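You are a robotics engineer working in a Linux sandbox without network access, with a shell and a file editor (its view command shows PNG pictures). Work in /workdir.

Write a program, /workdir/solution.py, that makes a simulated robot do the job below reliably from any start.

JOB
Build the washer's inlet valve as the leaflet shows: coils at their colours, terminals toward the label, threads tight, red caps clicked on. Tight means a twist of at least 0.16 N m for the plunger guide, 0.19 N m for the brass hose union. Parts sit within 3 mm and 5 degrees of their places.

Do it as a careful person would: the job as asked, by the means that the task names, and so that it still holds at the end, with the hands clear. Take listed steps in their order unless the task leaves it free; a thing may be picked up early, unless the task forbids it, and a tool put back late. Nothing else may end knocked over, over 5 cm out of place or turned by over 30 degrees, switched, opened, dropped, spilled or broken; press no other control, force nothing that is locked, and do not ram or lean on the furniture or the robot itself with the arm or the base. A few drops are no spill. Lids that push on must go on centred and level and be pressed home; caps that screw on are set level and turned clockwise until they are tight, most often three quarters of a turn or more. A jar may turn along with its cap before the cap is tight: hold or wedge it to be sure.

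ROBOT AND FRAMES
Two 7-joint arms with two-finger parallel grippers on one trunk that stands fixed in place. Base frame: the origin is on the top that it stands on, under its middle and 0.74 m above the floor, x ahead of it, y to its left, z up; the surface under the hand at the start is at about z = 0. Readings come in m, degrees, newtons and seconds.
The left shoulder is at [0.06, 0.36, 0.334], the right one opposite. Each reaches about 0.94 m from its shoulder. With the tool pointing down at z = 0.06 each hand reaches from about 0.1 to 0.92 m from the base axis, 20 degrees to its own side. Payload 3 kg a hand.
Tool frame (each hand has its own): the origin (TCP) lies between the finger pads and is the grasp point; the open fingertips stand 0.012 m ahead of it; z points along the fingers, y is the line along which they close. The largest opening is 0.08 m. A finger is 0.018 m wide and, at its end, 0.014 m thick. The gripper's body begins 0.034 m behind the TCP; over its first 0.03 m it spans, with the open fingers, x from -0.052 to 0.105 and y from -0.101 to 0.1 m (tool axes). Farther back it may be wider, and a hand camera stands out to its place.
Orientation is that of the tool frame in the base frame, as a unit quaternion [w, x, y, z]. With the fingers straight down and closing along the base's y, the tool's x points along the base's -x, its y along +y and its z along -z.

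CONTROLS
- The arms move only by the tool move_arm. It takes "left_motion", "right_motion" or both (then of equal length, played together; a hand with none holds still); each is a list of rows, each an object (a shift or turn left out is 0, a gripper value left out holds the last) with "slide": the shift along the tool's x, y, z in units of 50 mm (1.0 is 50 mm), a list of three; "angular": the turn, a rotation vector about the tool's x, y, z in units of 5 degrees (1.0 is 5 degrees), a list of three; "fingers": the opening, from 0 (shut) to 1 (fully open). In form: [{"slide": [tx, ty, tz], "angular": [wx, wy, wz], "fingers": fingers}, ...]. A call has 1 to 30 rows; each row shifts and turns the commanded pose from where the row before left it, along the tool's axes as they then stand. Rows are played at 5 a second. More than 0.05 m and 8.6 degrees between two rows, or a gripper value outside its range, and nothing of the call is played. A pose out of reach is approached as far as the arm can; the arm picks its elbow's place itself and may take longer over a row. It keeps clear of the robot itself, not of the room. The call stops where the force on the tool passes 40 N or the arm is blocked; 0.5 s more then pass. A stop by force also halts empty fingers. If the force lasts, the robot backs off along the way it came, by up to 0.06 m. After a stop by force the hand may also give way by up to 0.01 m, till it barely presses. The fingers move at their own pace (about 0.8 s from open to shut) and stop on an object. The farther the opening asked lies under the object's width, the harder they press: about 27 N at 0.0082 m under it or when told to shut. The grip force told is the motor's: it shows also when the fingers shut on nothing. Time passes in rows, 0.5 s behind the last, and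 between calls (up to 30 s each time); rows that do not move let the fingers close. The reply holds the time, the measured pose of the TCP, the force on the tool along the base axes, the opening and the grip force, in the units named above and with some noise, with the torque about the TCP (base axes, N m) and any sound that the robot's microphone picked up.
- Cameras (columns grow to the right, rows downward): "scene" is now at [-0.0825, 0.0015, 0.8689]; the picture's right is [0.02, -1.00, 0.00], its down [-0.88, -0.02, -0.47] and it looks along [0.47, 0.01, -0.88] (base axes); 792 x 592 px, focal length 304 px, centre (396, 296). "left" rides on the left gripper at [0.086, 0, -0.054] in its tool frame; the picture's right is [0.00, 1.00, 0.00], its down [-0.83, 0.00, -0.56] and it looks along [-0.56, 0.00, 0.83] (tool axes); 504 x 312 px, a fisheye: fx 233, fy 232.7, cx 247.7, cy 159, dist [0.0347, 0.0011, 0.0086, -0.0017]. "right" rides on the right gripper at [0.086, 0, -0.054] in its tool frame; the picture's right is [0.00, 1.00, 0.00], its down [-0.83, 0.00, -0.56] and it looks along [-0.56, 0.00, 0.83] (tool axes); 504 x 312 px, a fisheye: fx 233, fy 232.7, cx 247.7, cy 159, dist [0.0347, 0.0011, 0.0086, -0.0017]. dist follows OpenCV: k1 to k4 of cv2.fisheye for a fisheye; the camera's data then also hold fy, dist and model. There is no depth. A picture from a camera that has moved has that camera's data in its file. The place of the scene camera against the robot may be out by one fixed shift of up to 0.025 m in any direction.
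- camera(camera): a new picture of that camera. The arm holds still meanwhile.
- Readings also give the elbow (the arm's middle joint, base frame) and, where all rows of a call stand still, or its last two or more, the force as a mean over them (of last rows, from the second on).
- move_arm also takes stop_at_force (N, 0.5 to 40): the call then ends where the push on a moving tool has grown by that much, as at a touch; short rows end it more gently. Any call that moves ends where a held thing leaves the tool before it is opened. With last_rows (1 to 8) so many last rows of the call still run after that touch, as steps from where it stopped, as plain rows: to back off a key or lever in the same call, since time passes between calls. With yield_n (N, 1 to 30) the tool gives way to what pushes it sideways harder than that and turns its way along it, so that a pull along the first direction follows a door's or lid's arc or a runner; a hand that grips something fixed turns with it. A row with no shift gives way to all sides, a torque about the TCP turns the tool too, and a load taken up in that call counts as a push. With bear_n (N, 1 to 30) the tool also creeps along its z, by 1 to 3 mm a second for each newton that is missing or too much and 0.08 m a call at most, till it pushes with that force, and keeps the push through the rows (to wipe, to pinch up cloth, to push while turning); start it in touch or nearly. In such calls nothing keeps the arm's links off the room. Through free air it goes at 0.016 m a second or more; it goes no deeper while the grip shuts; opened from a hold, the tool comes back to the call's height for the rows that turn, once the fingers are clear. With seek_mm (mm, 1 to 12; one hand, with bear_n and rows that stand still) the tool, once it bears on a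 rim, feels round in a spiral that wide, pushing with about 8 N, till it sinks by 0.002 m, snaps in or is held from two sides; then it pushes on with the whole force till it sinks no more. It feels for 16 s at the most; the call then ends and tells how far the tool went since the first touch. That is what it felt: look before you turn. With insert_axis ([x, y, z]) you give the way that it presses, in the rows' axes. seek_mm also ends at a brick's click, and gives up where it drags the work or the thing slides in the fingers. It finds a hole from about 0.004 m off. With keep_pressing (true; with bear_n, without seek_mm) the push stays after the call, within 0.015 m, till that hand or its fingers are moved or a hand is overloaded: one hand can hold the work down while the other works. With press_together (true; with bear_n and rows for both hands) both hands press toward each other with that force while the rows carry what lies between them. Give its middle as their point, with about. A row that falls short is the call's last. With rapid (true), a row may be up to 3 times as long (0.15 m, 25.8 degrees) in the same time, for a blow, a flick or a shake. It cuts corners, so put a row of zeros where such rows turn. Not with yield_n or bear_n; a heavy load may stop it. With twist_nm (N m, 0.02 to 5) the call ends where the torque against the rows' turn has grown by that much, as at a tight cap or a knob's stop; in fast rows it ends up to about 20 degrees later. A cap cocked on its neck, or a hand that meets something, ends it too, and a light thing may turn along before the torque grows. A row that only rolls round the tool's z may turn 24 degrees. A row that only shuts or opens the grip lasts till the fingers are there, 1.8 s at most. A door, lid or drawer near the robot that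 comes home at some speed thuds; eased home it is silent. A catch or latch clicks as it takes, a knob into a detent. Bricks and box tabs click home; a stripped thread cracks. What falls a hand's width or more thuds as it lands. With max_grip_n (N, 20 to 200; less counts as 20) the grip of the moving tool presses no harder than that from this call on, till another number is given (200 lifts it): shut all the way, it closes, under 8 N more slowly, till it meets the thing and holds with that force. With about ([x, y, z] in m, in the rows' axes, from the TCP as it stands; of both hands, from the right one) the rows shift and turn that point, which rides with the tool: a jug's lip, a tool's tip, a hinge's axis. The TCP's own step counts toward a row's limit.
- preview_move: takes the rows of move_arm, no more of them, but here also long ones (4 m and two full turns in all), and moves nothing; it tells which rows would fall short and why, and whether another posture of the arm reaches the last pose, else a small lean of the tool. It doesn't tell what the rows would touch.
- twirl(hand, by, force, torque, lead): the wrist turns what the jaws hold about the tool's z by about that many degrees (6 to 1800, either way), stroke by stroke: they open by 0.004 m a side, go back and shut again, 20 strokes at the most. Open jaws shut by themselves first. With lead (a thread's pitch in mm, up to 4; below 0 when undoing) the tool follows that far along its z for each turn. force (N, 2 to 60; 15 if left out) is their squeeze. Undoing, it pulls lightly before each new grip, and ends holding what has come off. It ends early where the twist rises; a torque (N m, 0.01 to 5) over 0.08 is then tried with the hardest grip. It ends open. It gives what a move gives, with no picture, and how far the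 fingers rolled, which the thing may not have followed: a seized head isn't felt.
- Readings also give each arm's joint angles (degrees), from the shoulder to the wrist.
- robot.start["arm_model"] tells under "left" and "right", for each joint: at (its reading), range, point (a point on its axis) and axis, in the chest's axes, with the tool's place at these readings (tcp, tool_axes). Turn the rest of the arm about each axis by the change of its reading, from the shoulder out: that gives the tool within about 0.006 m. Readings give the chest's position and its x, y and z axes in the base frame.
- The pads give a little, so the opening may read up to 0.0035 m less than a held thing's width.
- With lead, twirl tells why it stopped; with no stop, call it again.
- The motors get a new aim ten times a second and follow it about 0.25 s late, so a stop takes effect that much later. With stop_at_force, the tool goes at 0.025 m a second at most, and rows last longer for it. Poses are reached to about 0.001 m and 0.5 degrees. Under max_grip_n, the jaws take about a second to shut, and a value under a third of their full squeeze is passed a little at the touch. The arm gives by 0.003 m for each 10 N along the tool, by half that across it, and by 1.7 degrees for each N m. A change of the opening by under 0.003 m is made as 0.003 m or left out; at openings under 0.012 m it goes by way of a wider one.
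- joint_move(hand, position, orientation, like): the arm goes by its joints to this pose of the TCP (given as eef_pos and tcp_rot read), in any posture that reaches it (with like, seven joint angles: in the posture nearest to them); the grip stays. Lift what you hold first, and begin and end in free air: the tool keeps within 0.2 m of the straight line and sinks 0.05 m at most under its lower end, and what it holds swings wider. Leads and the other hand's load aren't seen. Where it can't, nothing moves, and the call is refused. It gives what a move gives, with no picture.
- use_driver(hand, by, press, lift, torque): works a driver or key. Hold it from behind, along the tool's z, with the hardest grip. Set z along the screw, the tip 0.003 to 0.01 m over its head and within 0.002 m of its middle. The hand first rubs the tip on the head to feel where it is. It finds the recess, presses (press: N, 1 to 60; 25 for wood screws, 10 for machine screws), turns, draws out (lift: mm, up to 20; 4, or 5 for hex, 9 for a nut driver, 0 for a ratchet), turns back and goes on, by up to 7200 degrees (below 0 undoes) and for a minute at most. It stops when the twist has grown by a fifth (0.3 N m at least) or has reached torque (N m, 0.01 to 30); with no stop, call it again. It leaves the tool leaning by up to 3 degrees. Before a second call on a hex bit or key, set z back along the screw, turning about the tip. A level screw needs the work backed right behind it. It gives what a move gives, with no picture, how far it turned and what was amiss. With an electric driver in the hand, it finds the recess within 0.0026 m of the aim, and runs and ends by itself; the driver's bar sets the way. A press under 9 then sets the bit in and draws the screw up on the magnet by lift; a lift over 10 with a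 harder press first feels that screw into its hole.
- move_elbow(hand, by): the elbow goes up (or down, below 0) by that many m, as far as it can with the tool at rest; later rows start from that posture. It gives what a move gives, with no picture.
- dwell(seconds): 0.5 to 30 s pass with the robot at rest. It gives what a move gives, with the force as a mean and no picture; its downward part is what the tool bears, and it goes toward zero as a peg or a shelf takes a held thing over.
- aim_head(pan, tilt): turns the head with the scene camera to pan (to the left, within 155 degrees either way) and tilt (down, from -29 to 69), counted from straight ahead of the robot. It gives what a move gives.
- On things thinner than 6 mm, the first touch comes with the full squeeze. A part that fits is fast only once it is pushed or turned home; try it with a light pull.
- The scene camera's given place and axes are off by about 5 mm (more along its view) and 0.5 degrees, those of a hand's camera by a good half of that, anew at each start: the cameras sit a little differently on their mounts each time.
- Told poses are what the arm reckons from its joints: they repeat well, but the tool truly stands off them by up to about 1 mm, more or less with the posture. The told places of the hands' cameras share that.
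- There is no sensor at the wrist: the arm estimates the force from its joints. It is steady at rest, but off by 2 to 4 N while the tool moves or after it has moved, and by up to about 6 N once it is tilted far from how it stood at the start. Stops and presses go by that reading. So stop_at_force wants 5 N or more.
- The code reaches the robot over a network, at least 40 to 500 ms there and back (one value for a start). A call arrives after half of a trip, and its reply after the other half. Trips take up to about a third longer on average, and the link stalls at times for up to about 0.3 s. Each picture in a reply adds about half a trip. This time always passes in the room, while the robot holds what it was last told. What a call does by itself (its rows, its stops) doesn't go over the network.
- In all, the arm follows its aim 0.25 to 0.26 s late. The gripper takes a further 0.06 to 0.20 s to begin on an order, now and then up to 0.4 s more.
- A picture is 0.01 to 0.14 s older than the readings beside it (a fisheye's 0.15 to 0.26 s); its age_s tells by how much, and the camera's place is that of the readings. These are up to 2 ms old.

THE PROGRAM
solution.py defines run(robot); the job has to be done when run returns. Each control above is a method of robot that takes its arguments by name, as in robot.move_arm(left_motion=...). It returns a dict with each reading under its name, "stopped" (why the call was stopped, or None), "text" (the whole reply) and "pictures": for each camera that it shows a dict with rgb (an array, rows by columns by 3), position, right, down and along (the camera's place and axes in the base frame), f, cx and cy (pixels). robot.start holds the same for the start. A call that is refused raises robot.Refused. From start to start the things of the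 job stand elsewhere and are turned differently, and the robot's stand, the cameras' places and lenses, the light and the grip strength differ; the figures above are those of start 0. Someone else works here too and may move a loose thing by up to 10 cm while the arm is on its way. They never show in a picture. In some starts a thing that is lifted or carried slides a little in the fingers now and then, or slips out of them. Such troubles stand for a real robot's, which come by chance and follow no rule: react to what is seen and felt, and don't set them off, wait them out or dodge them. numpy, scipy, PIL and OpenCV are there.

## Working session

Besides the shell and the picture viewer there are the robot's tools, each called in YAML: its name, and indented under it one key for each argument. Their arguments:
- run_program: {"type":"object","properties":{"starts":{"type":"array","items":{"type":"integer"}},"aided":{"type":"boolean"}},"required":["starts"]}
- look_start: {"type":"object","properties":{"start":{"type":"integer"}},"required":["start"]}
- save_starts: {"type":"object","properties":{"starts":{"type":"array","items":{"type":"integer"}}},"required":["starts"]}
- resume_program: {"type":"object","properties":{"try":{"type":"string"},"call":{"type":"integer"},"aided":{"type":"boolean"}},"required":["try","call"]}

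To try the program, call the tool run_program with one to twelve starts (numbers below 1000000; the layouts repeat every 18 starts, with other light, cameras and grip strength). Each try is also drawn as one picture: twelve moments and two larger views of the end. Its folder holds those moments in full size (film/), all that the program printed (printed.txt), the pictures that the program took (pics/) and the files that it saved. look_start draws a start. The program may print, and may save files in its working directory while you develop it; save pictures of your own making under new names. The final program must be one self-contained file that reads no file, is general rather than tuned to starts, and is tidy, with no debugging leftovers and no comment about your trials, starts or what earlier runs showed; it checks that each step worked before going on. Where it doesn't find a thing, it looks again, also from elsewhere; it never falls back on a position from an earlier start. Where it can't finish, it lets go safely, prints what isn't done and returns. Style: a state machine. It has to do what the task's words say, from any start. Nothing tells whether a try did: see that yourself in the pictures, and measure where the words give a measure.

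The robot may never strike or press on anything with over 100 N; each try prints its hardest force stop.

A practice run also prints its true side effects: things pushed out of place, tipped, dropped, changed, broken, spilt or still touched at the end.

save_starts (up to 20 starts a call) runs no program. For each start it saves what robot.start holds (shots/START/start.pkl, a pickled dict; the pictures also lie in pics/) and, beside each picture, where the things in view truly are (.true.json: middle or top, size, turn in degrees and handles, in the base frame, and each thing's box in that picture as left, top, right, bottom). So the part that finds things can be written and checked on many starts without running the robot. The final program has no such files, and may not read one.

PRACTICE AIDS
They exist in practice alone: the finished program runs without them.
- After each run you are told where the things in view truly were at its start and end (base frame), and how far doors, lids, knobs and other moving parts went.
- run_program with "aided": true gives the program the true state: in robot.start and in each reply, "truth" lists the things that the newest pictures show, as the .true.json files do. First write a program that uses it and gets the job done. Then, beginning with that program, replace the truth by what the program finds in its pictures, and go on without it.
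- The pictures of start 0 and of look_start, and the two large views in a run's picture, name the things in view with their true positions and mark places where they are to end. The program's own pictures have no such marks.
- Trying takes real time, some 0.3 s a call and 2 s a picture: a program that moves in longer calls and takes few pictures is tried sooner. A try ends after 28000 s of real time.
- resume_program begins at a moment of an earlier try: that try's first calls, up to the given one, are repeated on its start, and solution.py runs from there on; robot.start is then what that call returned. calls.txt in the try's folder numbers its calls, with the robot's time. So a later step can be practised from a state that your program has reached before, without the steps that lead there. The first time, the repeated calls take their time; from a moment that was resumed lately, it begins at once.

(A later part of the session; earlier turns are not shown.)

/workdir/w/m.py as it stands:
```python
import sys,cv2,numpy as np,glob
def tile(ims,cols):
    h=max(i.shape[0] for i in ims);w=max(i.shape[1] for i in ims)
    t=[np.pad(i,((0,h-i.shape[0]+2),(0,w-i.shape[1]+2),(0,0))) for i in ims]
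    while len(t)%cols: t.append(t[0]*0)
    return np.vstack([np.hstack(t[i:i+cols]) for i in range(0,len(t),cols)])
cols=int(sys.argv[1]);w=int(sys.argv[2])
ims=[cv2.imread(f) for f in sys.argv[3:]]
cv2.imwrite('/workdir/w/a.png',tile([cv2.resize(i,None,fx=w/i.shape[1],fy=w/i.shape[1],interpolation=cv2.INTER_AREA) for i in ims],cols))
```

run_program:
  starts: [35,36,37,38,39,40]

```text
start 35: the program ran to its end; ended at 732 s after 346 calls; force stops 1, the hardest at 40 N; side effects: none; picture: runs/052_start35/film.png
truly, at the start (base frame, m): rubber diaphragm middle [0.229, 0.27, 0.011], turned 91.0 degrees; blue coil middle [0.321, -0.301, 0.017], turned -65.0 degrees; rubber diaphragm middle [0.275, 0.27, 0.011], turned 91.0 degrees; steel plunger middle [0.3, 0.205, 0.021], turned 91.0 degrees; yellow coil middle [0.393, -0.277, 0.017], turned -79.0 degrees; rubber diaphragm middle [0.321, 0.271, 0.011], turned 91.0 degrees; steel plunger middle [0.35, 0.205, 0.021], turned 91.0 degrees; green coil middle [0.248, -0.323, 0.017], turned -69.0 degrees; clamp bar middle [0.46, 0.017, 0.017], turned -92.0 degrees; flow limiter middle [0.374, 0.271, 0.017], turned 91.0 degrees; mesh strainer middle [0.42, 0.206, 0.015], turned 91.0 degrees; plunger guide middle [0.226, -0.261, 0.033], turned 107.0 degrees; plunger guide middle [0.289, -0.242, 0.033], turned 107.0 degrees; plunger guide middle [0.352, -0.223, 0.033], turned 107.0 degrees; push cap middle [0.417, -0.203, 0.012], turned 107.0 degrees; push cap middle [0.442, -0.258, 0.012], turned 107.0 degrees
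truly, at the end (base frame, m): rubber diaphragm middle [0.365, -0.058, 0.053], turned 108.0 degrees; steel plunger middle [0.365, -0.058, 0.068], turned 91.0 degrees; blue coil middle [0.321, -0.301, 0.017], turned -65.0 degrees; rubber diaphragm middle [0.365, -0.001, 0.053], turned 102.0 degrees; steel plunger middle [0.365, 0.0, 0.068], turned 91.0 degrees; yellow coil middle [0.393, -0.277, 0.017], turned -79.0 degrees; rubber diaphragm middle [0.365, 0.058, 0.053], turned 64.0 degrees; steel plunger middle [0.365, 0.058, 0.068], turned 90.0 degrees; green coil middle [0.248, -0.323, 0.017], turned -69.0 degrees; clamp bar middle [0.209, 0.032, 0.003], turned -74.0 degrees; mesh strainer middle [0.419, 0.206, 0.015], turned 90.0 degrees; plunger guide middle [0.226, -0.261, 0.033], turned 107.0 degrees; plunger guide middle [0.289, -0.242, 0.033], turned 107.0 degrees; plunger guide middle [0.365, 0.058, 0.071], turned 121.0 degrees; push cap middle [0.417, -0.203, 0.012], turned 107.0 degrees; push cap middle [0.442, -0.258, 0.012], turned 107.0 degrees
LOCATE: the left hand did not get where it was sent
RECOVER: the left hand did not get where it was sent
RECOVER: the left hand did not get where it was sent
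RECOVER: the left hand did not get where it was sent
RECOVER: the left hand did not get where it was sent
RECOVER: the left hand did not get where it was sent
RECOVER: the left hand did not get where it was sent
RECOVER: the left hand did not get where it was sent
RECOVER: the left hand did not get where it was sent
RECOVER: the left hand did not get where it was sent
RECOVER: the left hand did not get where it was sent
RECOVER: the left hand did not get where it was sent
RECOVER: the left hand did not get where it was sent
RECOVER: the left hand did not get where it was sent
RECOVER: the left hand did not get where it was sent
Not done: plunger guide, plunger guide, blue coil, yellow coil, green coil, clamp bar, red cap, red cap, flow limiter, strainer, hose union

start 36: the program ran to its end; ended at 1714 s after 790 calls; force stops 0; side effects: none; picture: runs/052_start36/film.png
truly, at the start (base frame, m): rubber diaphragm middle [0.279, 0.278, 0.011], turned 79.0 degrees; steel plunger middle [0.286, 0.209, 0.021], turned 79.0 degrees; blue coil middle [0.334, -0.266, 0.017], turned -89.0 degrees; rubber diaphragm middle [0.325, 0.269, 0.011], turned 79.0 degrees; steel plunger middle [0.335, 0.199, 0.021], turned 79.0 degrees; yellow coil middle [0.41, -0.275, 0.017], turned -103.0 degrees; rubber diaphragm middle [0.37, 0.26, 0.011], turned 79.0 degrees; steel plunger middle [0.384, 0.189, 0.021], turned 79.0 degrees; green coil middle [0.259, -0.256, 0.017], turned -93.0 degrees; clamp bar middle [0.482, -0.001, 0.017], turned -87.0 degrees; flow limiter middle [0.422, 0.249, 0.017], turned 79.0 degrees; mesh strainer middle [0.452, 0.175, 0.015], turned 79.0 degrees; plunger guide middle [0.264, -0.191, 0.033], turned 83.0 degrees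; plunger guide middle [0.33, -0.199, 0.033], turned 83.0 degrees; plunger guide middle [0.395, -0.208, 0.033], turned 83.0 degrees; push cap middle [0.462, -0.217, 0.012], turned 83.0 degrees
truly, at the end (base frame, m): blue coil middle [0.358, 0.058, 0.076], turned -90.0 degrees; yellow coil middle [0.358, 0.0, 0.076], turned -90.0 degrees; green coil middle [0.358, -0.058, 0.076], turned -90.0 degrees; clamp bar middle [0.365, 0.0, 0.092], turned -90.0 degrees; plunger guide middle [0.365, -0.058, 0.071], turned 52.0 degrees; plunger guide middle [0.365, 0.0, 0.071], turned 83.0 degrees; plunger guide middle [0.365, 0.058, 0.071], turned 84.0 degrees; push cap middle [0.365, 0.102, 0.102], turned 81.0 degrees; push cap middle [0.365, -0.102, 0.102], turned 85.0 degrees; brass hose union middle [0.303, 0.0, 0.069], turned 78.0 degrees; thumb nut middle [0.323, 0.612, 0.088], turned -90.0 degrees; pump housing middle [0.311, 0.56, 0.091], turned -90.0 degrees; thumb nut middle [0.323, 0.508, 0.088], turned -90.0 degrees; drain pump leaflet middle [0.611, 0.56, 0.133], turned -90.0 degrees; new impeller middle [0.313, 0.42, 0.012], turned -70.0 degrees
The inlet valve is built.

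start 37: the program ran to its end; ended at 1911 s after 865 calls; force stops 0; side effects: none; picture: runs/052_start37/film.png
truly, at the start (base frame, m): rubber diaphragm middle [0.168, 0.264, 0.011], turned 99.0 degrees; blue coil middle [0.271, -0.294, 0.017], turned -94.0 degrees; rubber diaphragm middle [0.213, 0.271, 0.011], turned 99.0 degrees; yellow coil middle [0.345, -0.308, 0.017], turned -108.0 degrees; rubber diaphragm middle [0.259, 0.278, 0.011], turned 99.0 degrees; steel plunger middle [0.297, 0.218, 0.021], turned 99.0 degrees; green coil middle [0.196, -0.278, 0.017], turned -98.0 degrees; clamp bar middle [0.461, 0.012, 0.017], turned -90.0 degrees; flow limiter middle [0.311, 0.287, 0.017], turned 99.0 degrees; mesh strainer middle [0.366, 0.229, 0.015], turned 99.0 degrees; plunger guide middle [0.206, -0.213, 0.033], turned 78.0 degrees; plunger guide middle [0.271, -0.226, 0.033], turned 78.0 degrees; plunger guide middle [0.335, -0.24, 0.033], turned 78.0 degrees; push cap middle [0.402, -0.254, 0.012], turned 78.0 degrees; push cap middle [0.398, -0.314, 0.012], turned 78.0 degrees; brass hose union middle [0.362, 0.296, 0.032], turned 99.0 degrees
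truly, at the end (base frame, m): blue coil middle [0.358, 0.058, 0.076], turned -91.0 degrees; yellow coil middle [0.358, 0.0, 0.076], turned -90.0 degrees; green coil middle [0.358, -0.058, 0.076], turned -89.0 degrees; clamp bar middle [0.365, 0.0, 0.092], turned -90.0 degrees; mesh strainer middle [0.302, 0.0, 0.066], turned 54.0 degrees; plunger guide middle [0.365, -0.058, 0.071], turned 47.0 degrees; plunger guide middle [0.365, 0.0, 0.071], turned 77.0 degrees; plunger guide middle [0.365, 0.058, 0.071], turned 79.0 degrees; push cap middle [0.365, 0.102, 0.102], turned 77.0 degrees; push cap middle [0.365, -0.102, 0.102], turned 80.0 degrees; brass hose union middle [0.303, 0.0, 0.069], turned 84.0 degrees; thumb nut middle [0.323, 0.612, 0.088], turned -90.0 degrees; pump housing middle [0.311, 0.56, 0.091], turned -90.0 degrees; thumb nut middle [0.323, 0.508, 0.088], turned -90.0 degrees; red scrap tray middle [0.333, 0.73, 0.015], turned -90.0 degrees; drain pump leaflet middle [0.611, 0.56, 0.133], turned -90.0 degrees
GRASP: the fingers have not shut on the yellow coil as they should
The inlet valve is built.

start 38: the program ran to its end; ended at 635 s after 255 calls; force stops 0; side effects: none; picture: runs/052_start38/film.png
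truly, at the start (base frame, m): rubber diaphragm middle [0.163, 0.24, 0.011], turned 88.0 degrees; steel plunger middle [0.181, 0.174, 0.021], turned 88.0 degrees; blue coil middle [0.358, -0.317, 0.017], turned -69.0 degrees; rubber diaphragm middle [0.209, 0.239, 0.011], turned 88.0 degrees; steel plunger middle [0.231, 0.172, 0.021], turned 88.0 degrees; yellow coil middle [0.432, -0.298, 0.017], turned -83.0 degrees; rubber diaphragm middle [0.255, 0.237, 0.011], turned 88.0 degrees; steel plunger middle [0.281, 0.171, 0.021], turned 88.0 degrees; green coil middle [0.284, -0.333, 0.017], turned -73.0 degrees; clamp bar middle [0.462, 0.004, 0.017], turned -92.0 degrees; flow limiter middle [0.308, 0.236, 0.017], turned 88.0 degrees; mesh strainer middle [0.351, 0.168, 0.015], turned 88.0 degrees; plunger guide middle [0.266, -0.27, 0.033], turned 103.0 degrees; plunger guide middle [0.33, -0.255, 0.033], turned 103.0 degrees; plunger guide middle [0.394, -0.241, 0.033], turned 103.0 degrees; push cap middle [0.461, -0.225, 0.012], turned 103.0 degrees
truly, at the end (base frame, m): rubber diaphragm middle [0.162, 0.24, 0.011], turned 99.0 degrees; steel plunger middle [0.181, 0.174, 0.021], turned 88.0 degrees; blue coil middle [0.358, -0.317, 0.017], turned -69.0 degrees; rubber diaphragm middle [0.365, -0.05, 0.053], turned 56.0 degrees; steel plunger middle [0.231, 0.172, 0.021], turned 88.0 degrees; yellow coil middle [0.432, -0.298, 0.017], turned -83.0 degrees; rubber diaphragm middle [0.364, 0.008, 0.053], turned 39.0 degrees; steel plunger middle [0.281, 0.17, 0.021], turned 88.0 degrees; green coil middle [0.284, -0.333, 0.017], turned -73.0 degrees; clamp bar middle [0.209, -0.018, 0.003], turned -75.0 degrees; flow limiter middle [0.308, 0.236, 0.017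], turned 88.0 degrees; mesh strainer middle [0.351, 0.168, 0.015], turned 88.0 degrees; plunger guide middle [0.266, -0.27, 0.033], turned 103.0 degrees; plunger guide middle [0.33, -0.255, 0.033], turned 103.0 degrees; plunger guide middle [0.394, -0.241, 0.033], turned 103.0 degrees; push cap middle [0.461, -0.225, 0.012], turned 103.0 degrees
INSERT: the diaphragm is not in the fingers
CHOOSE: no arm reaches the next part
The next part is not found or can not be taken.
Not done: diaphragm, plunger, plunger, plunger, plunger guide, plunger guide, plunger guide, blue coil, yellow coil, green coil, clamp bar, red cap, red cap, flow limiter, strainer, hose union

start 39: the program ran to its end; ended at 1800 s after 828 calls; force stops 0; side effects: none; picture: runs/052_start39/film.png
truly, at the start (base frame, m): rubber diaphragm middle [0.164, 0.201, 0.011], turned 77.0 degrees; blue coil middle [0.326, -0.355, 0.017], turned -80.0 degrees; rubber diaphragm middle [0.209, 0.191, 0.011], turned 77.0 degrees; steel plunger middle [0.218, 0.121, 0.021], turned 77.0 degrees; yellow coil middle [0.402, -0.35, 0.017], turned -94.0 degrees; rubber diaphragm middle [0.254, 0.181, 0.011], turned 77.0 degrees; steel plunger middle [0.267, 0.11, 0.021], turned 77.0 degrees; green coil middle [0.25, -0.358, 0.017], turned -84.0 degrees; clamp bar middle [0.481, -0.059, 0.017], turned -101.0 degrees; flow limiter middle [0.306, 0.169, 0.017], turned 77.0 degrees; mesh strainer middle [0.335, 0.095, 0.015], turned 77.0 degrees; plunger guide middle [0.244, -0.292, 0.033], turned 92.0 degrees; plunger guide middle [0.31, -0.29, 0.033], turned 92.0 degrees; plunger guide middle [0.376, -0.287, 0.033], turned 92.0 degrees; push cap middle [0.444, -0.284, 0.012],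 turned 92.0 degrees; push cap middle [0.454, -0.344, 0.012], turned 92.0 degrees
truly, at the end (base frame, m): blue coil middle [0.359, -0.041, 0.076], turned -90.0 degrees; yellow coil middle [0.358, -0.099, 0.076], turned -90.0 degrees; green coil middle [0.358, -0.158, 0.076], turned -90.0 degrees; clamp bar middle [0.365, -0.101, 0.092], turned -90.0 degrees; mesh strainer middle [0.303, -0.1, 0.066], turned 17.0 degrees; plunger guide middle [0.365, -0.158, 0.071], turned 93.0 degrees; plunger guide middle [0.365, -0.1, 0.071], turned 93.0 degrees; plunger guide middle [0.365, -0.042, 0.071], turned 98.0 degrees; push cap middle [0.365, 0.002, 0.102], turned 92.0 degrees; push cap middle [0.365, -0.202, 0.102], turned 92.0 degrees; brass hose union middle [0.303, -0.1, 0.069], turned 77.0 degrees; thumb nut middle [0.323, 0.512, 0.088], turned -90.0 degrees; pump housing middle [0.311, 0.46, 0.091], turned -90.0 degrees; thumb nut middle [0.323, 0.408, 0.088], turned -90.0 degrees; red scrap tray middle [0.333, 0.63, 0.015], turned -90.0 degrees; drain pump leaflet middle [0.612, 0.46, 0.133], turned -90.0 degrees
LOCATE: the yellow coil is no longer where it was
The inlet valve is built.

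start 40: the program ran to its end; ended at 2049 s after 837 calls; force stops 0; side effects: none; picture: runs/052_start40/film.png
truly, at the start (base frame, m): rubber diaphragm middle [0.22, 0.255, 0.011], turned 102.0 degrees; blue coil middle [0.255, -0.258, 0.017], turned -93.0 degrees; rubber diaphragm middle [0.265, 0.264, 0.011], turned 102.0 degrees; yellow coil middle [0.33, -0.271, 0.017], turned -107.0 degrees; rubber diaphragm middle [0.31, 0.273, 0.011], turned 102.0 degrees; steel plunger middle [0.351, 0.214, 0.021], turned 102.0 degrees; green coil middle [0.181, -0.244, 0.017], turned -97.0 degrees; clamp bar middle [0.462, 0.003, 0.017], turned -90.0 degrees; flow limiter middle [0.362, 0.284, 0.017], turned 102.0 degrees; mesh strainer middle [0.419, 0.228, 0.015], turned 102.0 degrees; plunger guide middle [0.189, -0.179, 0.033], turned 79.0 degrees; plunger guide middle [0.254, -0.191, 0.033], turned 79.0 degrees; plunger guide middle [0.319, -0.203, 0.033], turned 79.0 degrees; push cap middle [0.386, -0.216, 0.012], turned 79.0 degrees; push cap middle [0.383, -0.276, 0.012], turned 79.0 degrees; brass hose union middle [0.413, 0.294, 0.032], turned 102.0 degrees
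truly, at the end (base frame, m): blue coil middle [0.359, 0.059, 0.076], turned -90.0 degrees; yellow coil middle [0.358, 0.0, 0.076], turned -90.0 degrees; green coil middle [0.358, -0.058, 0.076], turned -90.0 degrees; clamp bar middle [0.365, 0.001, 0.092], turned -90.0 degrees; plunger guide middle [0.365, -0.058, 0.071], turned 34.0 degrees; plunger guide middle [0.365, 0.0, 0.071], turned 75.0 degrees; plunger guide middle [0.365, 0.058, 0.071], turned 81.0 degrees; push cap middle [0.365, -0.102, 0.102], turned 79.0 degrees; push cap middle [0.365, 0.102, 0.102], turned 82.0 degrees; brass hose union middle [0.303, 0.0, 0.069], turned 105.0 degrees; thumb nut middle [0.323, 0.612, 0.088], turned -90.0 degrees; pump housing middle [0.311, 0.56, 0.091], turned -90.0 degrees; thumb nut middle [0.323, 0.508, 0.088], turned -90.0 degrees; red scrap tray middle [0.333, 0.73, 0.015], turned -90.0 degrees; drain pump leaflet middle [0.611, 0.56, 0.133], turned -90.0 degrees; new impeller middle [0.313, 0.42, 0.012], turned -70.0 degrees
The inlet valve is built.
```

```bash
cd /workdir; tail -n 45 runs/052_start35/log.txt | cut -c1-260; echo; tail -n 32 runs/052_start35/calls.txt | cut -c1-260 | head -20
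```

```text
!! LOCATE: the left hand did not get where it was sent
[328]
   go None [ 0.2 -0.1 50.1  0.   0.   0. ] [-95.3, -33.7, 163.5, 108.1, 13.8, 40.2, 60.5]
!! RECOVER: the left hand did not get where it was sent
[329]
   go None [ 0.2 -0.1 50.   0.   0.   0. ] [-95.3, -33.7, 163.5, 108.1, 13.8, 40.2, 60.5]
!! RECOVER: the left hand did not get where it was sent
[330]
   go None [ 0.2 -0.1 50.   0.   0.   0. ] [-95.3, -33.7, 163.5, 108.1, 13.8, 40.2, 60.5]
!! RECOVER: the left hand did not get where it was sent
[331]
   go None [ 0.2 -0.1 50.   0.   0.   0. ] [-95.3, -33.7, 163.5, 108.1, 13.8, 40.2, 60.5]
!! RECOVER: the left hand did not get where it was sent
[332]
   go None [ 0.2 -0.1 50.   0.   0.   0. ] [-95.3, -33.7, 163.5, 108.1, 13.8, 40.2, 60.5]
!! RECOVER: the left hand did not get where it was sent
[333]
   go None [ 0.2 -0.1 50.   0.   0.   0. ] [-95.3, -33.7, 163.5, 108.1, 13.8, 40.2, 60.5]
!! RECOVER: the left hand did not get where it was sent
[334]
   go None [ 0.2 -0.1 50.   0.   0.   0. ] [-95.3, -33.7, 163.5, 108.1, 13.8, 40.2, 60.5]
!! RECOVER: the left hand did not get where it was sent
[335]
   go None [ 0.2 -0.1 50.   0.   0.   0. ] [-95.3, -33.7, 163.5, 108.1, 13.8, 40.2, 60.5]
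!! RECOVER: the left hand did not get where it was sent
[336]
   go None [ 0.2 -0.1 50.   0.   0.   0. ] [-95.3, -33.7, 163.5, 108.1, 13.8, 40.2, 60.5]
!! RECOVER: the left hand did not get where it was sent
[337]
   go None [ 0.2 -0.1 50.   0.   0.   0. ] [-95.3, -33.7, 163.5, 108.1, 13.8, 40.2, 60.5]
!! RECOVER: the left hand did not get where it was sent
[338]
   go None [ 0.2 -0.1 50.   0.   0.   0. ] [-95.3, -33.7, 163.5, 108.1, 13.8, 40.2, 60.5]
!! RECOVER: the left hand did not get where it was sent
[339]
   go None [ 0.2 -0.1 50.   0.   0.   0. ] [-95.3, -33.7, 163.5, 108.1, 13.8, 40.2, 60.5]
!! RECOVER: the left hand did not get where it was sent
[340]
   go None [ 0.2 -0.1 50.   0.   0.   0. ] [-95.3, -33.7, 163.5, 108.1, 13.8, 40.2, 60.5]
!! RECOVER: the left hand did not get where it was sent
[341]
   go None [ 0.2 -0.1 50.   0.   0.   0. ] [-95.3, -33.7, 163.5, 108.1, 13.8, 40.2, 60.5]
!! RECOVER: the left hand did not get where it was sent
   preview 22 left hand would fall short: row 1 (row 1: the arm would meet the other arm; short by 0.009 m and 0.0 degrees; another posture of the arm reaches the last pose)
   preview 22 left hand would fall short: row 1 (row 1: the arm would meet the other arm; short by 0.009 m and 0.0 degrees; another posture of the arm reaches the last pose)

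315 679.3 s move_arm
316 680.5 s move_arm
317 684.0 s move_arm
318 685.1 s move_arm
319 685.4 s camera
320 687.9 s preview_move
321 694.8 s move_arm
322 696.8 s move_arm
323 702.3 s joint_move
324 702.8 s preview_move
325 703.1 s preview_move
326 710.1 s move_arm
327 714.4 s move_arm
328 715.4 s move_arm
329 716.3 s move_arm
330 717.3 s move_arm
331 718.3 s move_arm
332 719.2 s move_arm
333 720.2 s move_arm
334 721.2 s move_arm
```

```bash
cd /workdir; grep -n '^==\|^!!' runs/052_start38/log.txt | cut -c1-220; tail -n 70 runs/052_start38/log.txt | cut -c1-260
```

```text
21:== [50] clamp bar t111 right cost 39 at [460.7   3.8  14. ] lean 0>0 yaw 88>105 tilt -0>-0 aside 0 to [208. -19.   0.] q3 6.60
28:== [69] diaphragm t158 right cost 70 at [253.9 236.6   4. ] lean 0>0 yaw 0>-45 tilt 12>12 aside 0 to [363.9   7.6  46. ] q3 21.00
38:== [91] diaphragm t18 left cost 145 at [208.2 238.1   4. ] lean 0>0 yaw -30>-60 tilt 32>32 aside 0 to [364.1 -50.4  46. ] q3 -1.00
54:== [135] diaphragm t270 left cost 171 at [162.2 239.4   4. ] lean 0>0 yaw -45>15 tilt 40>40 aside 0 to [ 364.3 -108.4   46. ] q3 137.50
61:!! INSERT: the diaphragm is not in the fingers
87:!! CHOOSE: no arm reaches the next part
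survey ['blue', 'yellow', 'green'] [] 111.10
== [50] clamp bar t111 right cost 39 at [460.7   3.8  14. ] lean 0>0 yaw 88>105 tilt -0>-0 aside 0 to [208. -19.   0.] q3 6.60
   locate [(0.93, array([-0.2,  0.5,  0. ,  0. ,  0. , -0. ]))] []
   grasp 0.86 refit [-0.2 -0.7  1.   0.   0.  -0. ] off [-1.  -0.   1.  -0.2 -0.  -0.1]
   width 27.50 28.40 23.20
   in hand 0.87 0.66 [ 0.   0.1 -0.3  0.  -0.3 -0.1] 27.50 23.20
   in hand 0.92 0.80 [ 0.2 -0.3  0.2  0.   0.  -0. ] 27.50 23.00
   touch 0.85 [-0.1  0.3] [-0.9, -0.1, 0.3] True 
== [69] diaphragm t158 right cost 70 at [253.9 236.6   4. ] lean 0>0 yaw 0>-45 tilt 12>12 aside 0 to [363.9   7.6  46. ] q3 21.00
   locate [(0.86, array([ 0.5, -0. ,  0. ,  0. ,  0. ,  0. ]))] []
   grasp 0.78 refit [0.  0.  0.1 0.  0.  0. ] off [ 0.3 -0.1 -0.1 -0.1 -0.1 -0.1]
   width 12.90 15.50 1.60
   in hand 0.45 0.31 [-0.4 -0.4 -0.3  0.   0.3 -0. ] 12.90 1.30
   rises [84 50 70 99 93 65 26  1  0  0  0  8 21 38]
   in hand 0.54 0.46 [ 0.3  0.4 -0.  -0.  -1.5 -0. ] 12.90 1.90
   valve [ 0.4  0.1  0.3  0.   0.  -0. ]
   touch -2.29 [-0.7  0.4] [-0.4, -2.0, 0.0] False 
   check 0.77 0.77 [-0.6 -0.  -0.2  0.   0.   0. ]
== [91] diaphragm t18 left cost 145 at [208.2 238.1   4. ] lean 0>0 yaw -30>-60 tilt 32>32 aside 0 to [364.1 -50.4  46. ] q3 -1.00
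   straightened [-42.8, -30.8, -1.1, 149.4, -0.7, 61.1, -3.3]
   valve view 0.45 [365.6 -48.9]
   valve view 0.44 [366.1 -49.9]
   valve view 0.38 [365.1 -50.9]
   valve view 0.44 [364.1 -51.9]
   valve view 0.37 [363.1 -49.9]
calibrated left [364.2 -50.4] 0.02 [ 0.   0.  -3.3  0.2 -0.1  0.2]
   locate [(0.89, array([ 1.1, -0.2,  0. ,  0. ,  0. ,  0. ]))] []
   grasp 0.73 refit [ 0.  -0.1 -0.4  0.   0.   0. ] off [ 0.1 -0.7 -0.6  0.1  0.1  0.1]
   width 12.60 15.50 1.80
   in hand 0.51 0.36 [ 0.  -0.2 -0.  -0.   0.2 -0. ] 12.60 1.90
   in hand 0.48 0.46 [-0.4 -0.1 -0.1 -0.  -0.6 -0. ] 12.60 1.30
   valve [ 0.7 -0.6  0.1  0.   0.  -0. ]
   touch -0.83 [0.  0.1] [0.1, -1.3, 2.8] False 
   check 0.80 0.80 [-0.1  0.1 -1.9  0.   0.   0. ]
== [135] diaphragm t270 left cost 171 at [162.2 239.4   4. ] lean 0>0 yaw -45>15 tilt 40>40 aside 0 to [ 364.3 -108.4   46. ] q3 137.50
   locate [(0.91, array([ 0.8, -0.1,  0. ,  0. ,  0. ,  0. ]))] []
   grasp 0.88 refit [ 0.2 -0.2 -0.7  0.   0.   0. ] off [ 0.3 -0.2 -0.6 -0.1  0.1  0.1]
   width 10.20 15.50 6.00
   rises [ 0  0  0  0  0  0  0  6 13 20 24 30 35 42 49 59 64]
   in hand 0.48 0.15 [ -0.2   0.2 -11.6   0.   -1.2   0. ] 11.90 0.00
   in hand 0.16 0.00 [0.  0.1 0.1 0.  0.6 0. ] 11.90 0.00
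!! INSERT: the diaphragm is not in the fingers
[150]
[151]
search diaphragm [ 367.5 -107.9   94. ] 0.40@[ 365. -160.   20.]/100 0.15@[282. -60.  21.]/99 0.12@[371. -51.  69.]/101 0.11@[ 379. -157.   46.]/100 0.03@[388. -37.  16.]/176
   confirm 0.10@[ 362.3 -160.    18.5]/99 0.06@[ 365.  -155.   113.9]/80 0.10@[ 368.2 -156.6   18.5]/5 0.19@[ 364.2 -156.1   21.6]/23 0.16@[ 360.8 -159.8   17.7]/100 0.06@[ 365.8 -153.8  111.8]/176 0.15@[ 361.3 -155.5   22.8]/37 0.27@[ 357.4 -159.1   18.2]/92
[171]
search diaphragm [324.1 -50.6   0. ] 0.19@[356.  12.  59.]/99 0.15@[358.   3.  67.]/100 0.13@[356. -59.  59.]/99 0.11@[357. -51.  68.]/99 0.08@[ 356. -102.   61.]/101
   confirm 0.03@[353.    9.7  58.5]/99 0.04@[359.6  14.3  59.7]/80 0.06@[352.6  15.3  56.6]/3 0.09@[358.8  11.   59.1]/23 0.04@[358.2  13.   58.6]/98 0.03@[354.8  13.6  56.3]/177 0.07@[357.   11.8  60.8]/44 0.07@[354.4  11.7  59.2]/26
   confirm 0.02@[355.8   7.9  68.5]/100 0.01@[354.4   9.1  59. ]/77 0.03@[357.8   9.3  66.8]/2 0.04@[354.9   8.6  60.3]/21 0.02@[356.4   7.   68.5]/102 0.04@[354.7   8.6  57.2]/178 0.05@[357.2   8.5  59.5]/158 0.07@[354.3  10.5  62.7]/27
[201]
search diaphragm [ 324.7 -210.6    0. ] 0.19@[ 367. -160.   20.]/105 0.16@[ 234. -278.   11.]/98 0.13@[ 354. -154.   43.]/102 0.12@[ 373. -157.   45.]/6 0.09@[ 412. -173.   18.]/177
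   confirm 0.15@[ 369.7 -157.5   20.7]/99 0.08@[ 366.8 -156.9   22.3]/85 0.11@[ 363.4 -156.9   17.9]/3 0.14@[ 369.9 -155.3   21. ]/18 0.11@[ 364.1 -159.1   20.7]/95 0.05@[ 363.1 -156.5  111.9]/178 0.33@[ 370.9 -158.4   23.3]/93 0.17@[ 372.8 -154.8   23.2]/9
   preview 17 left hand would fall short: row 3, 4, 5, 6, 7, 8, 9, 10, 11, 12, 13, 14, 15, 16, 17 (row 3: the arm would meet the other arm; short by 0.003 m and 12.0 degrees; another posture of the arm reaches the last pose)
   straightened [68.4, 20.7, 2.8, 89.2, -1.1, 70.2, -98.2]
   preview 16 left hand would fall short: row 7, 8, 9, 10, 11, 12, 13, 14, 15, 16 (row 7: the arm would meet the other arm; short by 0.013 m and 9.0 degrees; another posture of the arm reaches the last pose)
   preview 15 left hand would fall short: row 7, 8, 9, 10, 11, 12, 13, 14, 15 (row 7: the arm would meet the other arm; short by 0.021 m and 14.0 degrees; another posture of the arm reaches the last pose)
   preview 15 left hand would fall short: row 7, 8, 9, 10, 11, 12, 13, 14, 15 (row 7: the arm would meet the other arm; short by 0.021 m and 14.0 degrees; another posture of the arm reaches the last pose)
   preview 16 left hand would fall short: row 7, 8, 9, 10, 11, 12, 13, 14, 15, 16 (row 7: the arm would meet the other arm; short by 0.019 m and 13.0 degrees; another posture of the arm reaches the last pose)
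   preview 16 left hand would fall short: row 7, 8, 9, 10, 11, 12, 13, 14, 15, 16 (row 7: the arm would meet the other arm; short by 0.019 m and 13.0 degrees; another posture of the arm reaches the last pose)
   preview 17 left hand would fall short: row 7, 8, 9, 10, 11, 12, 13, 14, 15, 16, 17 (row 7: the arm would meet the other arm; short by 0.008 m and 6.0 degrees; another posture of the arm reaches the last pose)
   preview 17 left hand would fall short: row 7, 8, 9, 10, 11, 12, 13, 14, 15, 16, 17 (row 7: the arm would meet the other arm; short by 0.008 m and 6.0 degrees; another posture of the arm reaches the last pose)
   preview 14 left hand would fall short: row 6, 7, 8, 9, 10, 11, 12, 13, 14 (row 6: the arm would meet the other arm; short by 0.004 m and 3.0 degrees; no clear posture reaches the last pose from here; it does with the tool turned by [-14.0, 5
   preview 14 left hand would fall short: row 6, 7, 8, 9, 10, 11, 12, 13, 14 (row 6: the arm would meet the other arm; short by 0.004 m and 3.0 degrees; no clear posture reaches the last pose from here; it does with the tool turned by [-14.0, 5
   preview 16 left hand would fall short: row 7, 8, 9, 10, 11, 12, 13, 14, 15, 16 (row 7: the arm would meet the other arm; short by 0.008 m and 6.0 degrees; another posture of the arm reaches the last pose)
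   preview 16 left hand would fall short: row 7, 8, 9, 10, 11, 12, 13, 14, 15, 16 (row 7: the arm would meet the other arm; short by 0.008 m and 6.0 degrees; another posture of the arm reaches the last pose)
   confirm 0.05@[ 236.6 -273.1   14.2]/98 0.05@[ 232.6 -275.9    9.1]/89 0.01@[ 234.7 -273.6   11.5]/5 0.02@[ 236.9 -274.8   14.3]/15 0.07@[ 234.8 -272.5   13.9]/109 0.00@[ 235.9 -275.     9.6]/176 0.07@[ 237.7 -274.3   16.4]/109 0.06@[ 232.9 -275.4    9.2]/92
!! CHOOSE: no arm reaches the next part
[250]
   straightened [-42.9, -30.6, -1.1, 149.0, -0.3, 61.6, -3.9]
```

```bash
cd /workdir; grep -n '^==\|^!!' runs/052_start35/log.txt | cut -c1-220 | head -20; tail -n 60 runs/052_start35/log.txt | head -17 | cut -c1-330; tail -n 3 runs/052_start35/log.txt | cut -c1-400; ls runs/052_start35 | grep -v dbg_ | head -40; ls runs/052_start38 | tail -60 | tr '\n' ' '
```

```text
20:== [48] clamp bar t106 left cost 17 at [459.   16.6  14. ] lean 0>0 yaw -92>-75 tilt -0>-0 aside 0 to [207.9  32.1   0. ] q3 42.50
27:== [67] diaphragm t155 left cost 45 at [319.9 270.9   4. ] lean 0>0 yaw -30>-45 tilt 12>12 aside 0 to [364.  58.  46.] q3 46.00
37:== [89] diaphragm t12 right cost 57 at [274.1 270.3   4. ] lean 0>0 yaw 15>30 tilt 12>12 aside 0 to [363.9  -0.   46. ] q3 -17.30
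52:== [132] diaphragm t198 left cost 156 at [228.2 270.    4. ] lean 0>0 yaw -0>15 tilt 40>40 aside 0 to [363.8 -58.   46. ] q3 19.10
62:== [158] plunger t311 left cost 11 at [348.8 204.8   4. ] lean 0>0 yaw -75>-75 tilt -0>-0 aside 0 to [364.  58.  51.] q3 48.60
71:== [181] plunger t276 right cost 29 at [298.5 204.6   4. ] lean 0>0 yaw 30>30 tilt -0>-0 aside 0 to [363.9  -0.   51. ] q3 -9.60
81:== [209] plunger t406 right cost 27 at [248.8 204.1   4. ] lean 0>0 yaw 15>15 tilt 12>12 aside 0 to [363.8 -58.   51. ] q3 44.10
90:== [232] plunger guide t444 right cost 17 at [ 350.5 -222.6    4. ] lean 0>0 yaw 30>45 tilt -0>-0 aside 0 to [364.  58.  49.] q3 48.50
109:== [319] plunger guide t366 left cost 36 at [ 287.3 -241.5    4. ] lean 0>0 yaw -0>-0 tilt -0>-0 aside 0 to [363.9  -0.   49. ] q3 -0.50
112:!! LOCATE: the left hand did not get where it was sent
115:!! RECOVER: the left hand did not get where it was sent
118:!! RECOVER: the left hand did not get where it was sent
121:!! RECOVER: the left hand did not get where it was sent
124:!! RECOVER: the left hand did not get where it was sent
127:!! RECOVER: the left hand did not get where it was sent
130:!! RECOVER: the left hand did not get where it was sent
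133:!! RECOVER: the left hand did not get where it was sent
136:!! RECOVER: the left hand did not get where it was sent
139:!! RECOVER: the left hand did not get where it was sent
142:!! RECOVER: the left hand did not get where it was sent
   valve [ 0.2  0.1  0.2  0.   0.  -0. ]
   touch 15.17 [1.4 1.3] [0.8, -0.2, 2.2] True 
   in hand 0.42 0.25 [ 0.7 -0.1  0.2 -0.   1.3 -0. ] 15.10 19.90
   seek -1.69 [ 0.2 -0.1] stopped in row 10 (right hand): it sank and bears again, or is held from two sides; the commanded pose is now the measured one 
   check 0.52 0.30 [ 0.2  0.2 -0.2  0.   0.   0. ]
[256]
   stroke 190.09 6
[302]
   stroke 120.09 6
   turn 1 [ 0.1  0.  -0.8  0.  -0.2  5.6] 32.50 stopped in row 4 (right hand): the torque grew by the amount 
   turn 2 [ 0.1 -0.1 -0.1  0.1 -0.1  0.8] 33.40 stopped in row 2 (right hand): the torque grew by the amount 
   check 0.50 0.27 [-0.3  0.1 -0.6  0.   0.   0. ]
== [319] plunger guide t366 left cost 36 at [ 287.3 -241.5    4. ] lean 0>0 yaw -0>-0 tilt -0>-0 aside 0 to [363.9  -0.   49. ] q3 -0.50
   straightened [-43.0, -30.5, -0.8, 149.0, -0.5, 61.6, -3.7]
   go None [ -0.4  10.3 -11.8  -0.1  -0.2  -0.3] [-95.3, -33.7, 163.5, 108.1, 13.8, 40.2, 60.5]
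!! LOCATE: the left hand did not get where it was sent
[328]
!! RECOVER: the left hand did not get where it was sent
   preview 22 left hand would fall short: row 1 (row 1: the arm would meet the other arm; short by 0.009 m and 0.0 degrees; another posture of the arm reaches the last pose)
   preview 22 left hand would fall short: row 1 (row 1: the arm would meet the other arm; short by 0.009 m and 0.0 degrees; another posture of the arm reaches the last pose)
calls.txt
film
film.png
ground.npz
log.txt
pics
printed.txt
solution.py
st_132.pkl
st_158.pkl
st_181.pkl
st_209.pkl
st_232.pkl
st_256.pkl
st_302.pkl
st_319.pkl
st_328.pkl
st_329.pkl
st_330.pkl
st_331.pkl
st_332.pkl
st_333.pkl
st_334.pkl
st_335.pkl
st_336.pkl
st_337.pkl
st_338.pkl
st_339.pkl
st_340.pkl
st_341.pkl
st_48.pkl
st_67.pkl
st_89.pkl
calls.txt dbg_001_grasp.jpg dbg_002_hand.jpg dbg_003_hand.jpg dbg_004_grasp.jpg dbg_005_hand.jpg dbg_006_hand.jpg dbg_007_hover.jpg dbg_008_check.jpg dbg_009_grasp.jpg dbg_010_hand.jpg dbg_011_hand.jpg dbg_012_hover.jpg dbg_013_check.jpg dbg_014_grasp.jpg dbg_015_hand.jpg dbg_016_hand.jpg dbg_017_confirm.jpg dbg_018_confirm.jpg dbg_019_confirm.jpg dbg_020_confirm.jpg dbg_021_confirm.jpg dbg_022_confirm.jpg dbg_023_confirm.jpg dbg_024_confirm.jpg dbg_025_confirm.jpg dbg_026_confirm.jpg dbg_027_confirm.jpg dbg_028_confirm.jpg dbg_029_confirm.jpg dbg_030_confirm.jpg dbg_031_confirm.jpg film film.png ground.npz log.txt pics printed.txt solution.py st_135.pkl st_150.pkl st_151.pkl st_171.pkl st_201.pkl st_243.pkl st_250.pkl st_251.pkl st_50.pkl st_69.pkl st_91.pkl 
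```

View /workdir/runs/052_start35/film.png

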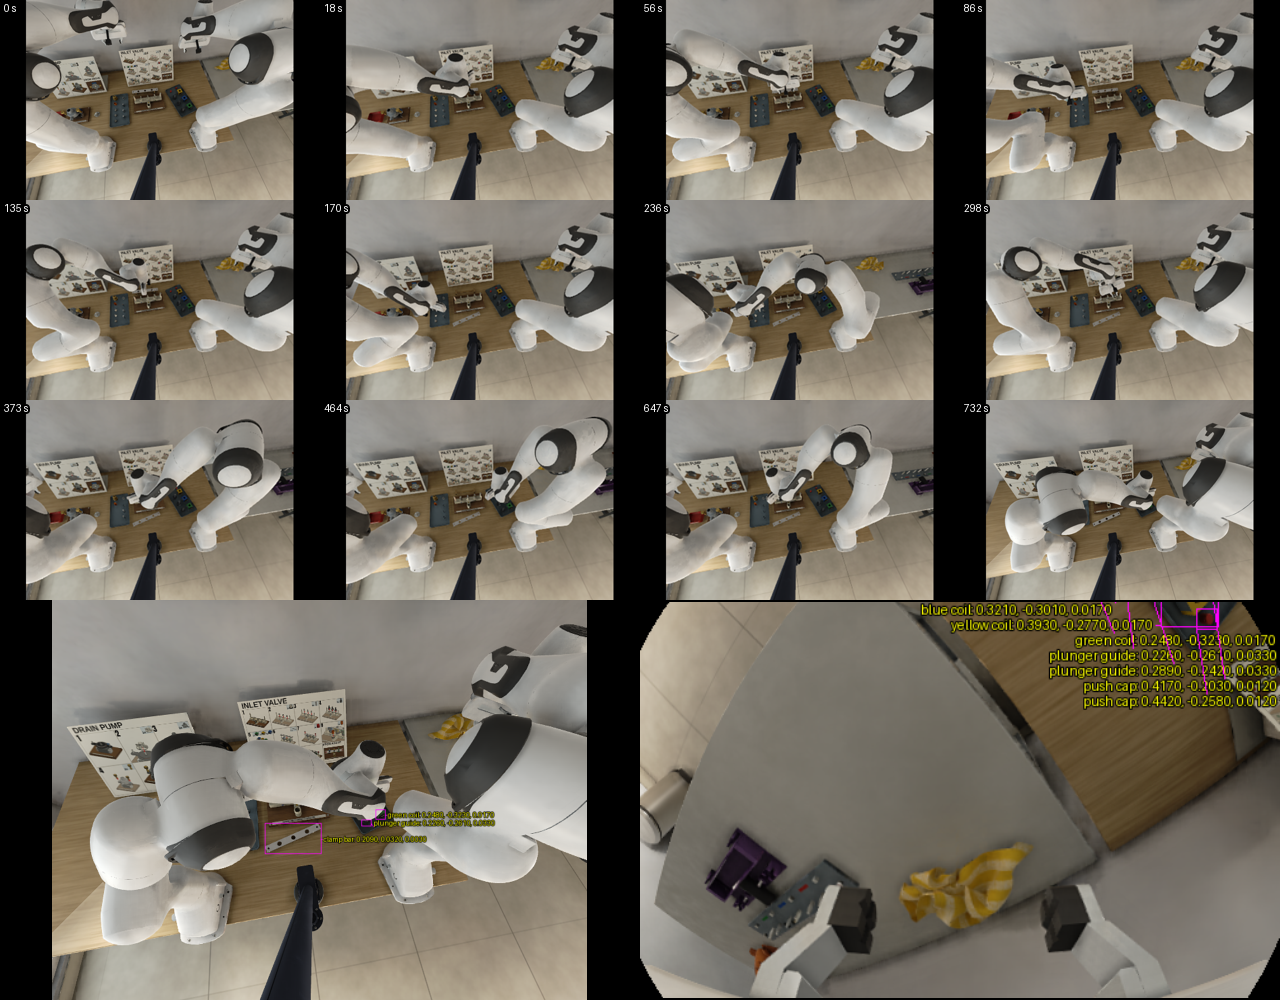

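```bash
cd /workdir; d=runs/052_start38; python3 w/m.py 4 380 $d/dbg_009_grasp.jpg $d/dbg_010_hand.jpg $d/dbg_014_grasp.jpg $d/dbg_015_hand.jpg $d/dbg_016_hand.jpg $d/dbg_026_confirm.jpg $d/dbg_027_confirm.jpg $d/dbg_028_confirm.jpg; grep -h -i 'STOP ' runs/052_start35/log.txt | head; grep -n 'DIAPHRAGM = \|^PLUNGER = \|^GUIDE = ' -A2 w/src/c_models.py | cut -c1-220
```

```text
   STOP move_arm ['left_motion', 'stop_at_force'] stopped in row 11 (left hand): the force on the tool passed its limit at 40 N (the readings are from after the stop); the commanded pose is now the measured one [-1.2, 1.1, 3.8]
106:DIAPHRAGM = Kind('diaphragm', Shape(0.8).patch(disc(6.4, 14), 'bright').cone(10, (0, 2), rims=(1,))
107-                 .cone(7.75, (2, 14), rims=(1,)).ring(4.9, 14, paint='dark'), 0.25, 15.5, 6, 50, 46, 46, squeeze=3)
108:PLUNGER = Kind('plunger', Shape(0.8).cone(5, (0, 33.4), rims=(1,)).cone((5, 4.1), (33.4, 34.6), rims=(1,))
109-               .patch(disc(2.5, 34.6), 'bright'), 0.18, 10, 22, 60, 51, 51, deeper=8)
110:GUIDE = Kind('plunger guide', Shape(1.2).cone(7.85, (21, 57), 'grey').patch(disc(12.5, 21), 'grey')
111-             .cone(17, (0, 21), 'dark'), 0.16, 15.7, 37, 85, 49, 42, deeper=11)
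112-COILS = {colour: Kind(f'{colour} coil', coil_shape(colour), 0.2, 36, 23, 99, 63, 63, sides=4) for colour in COLOURS}
```

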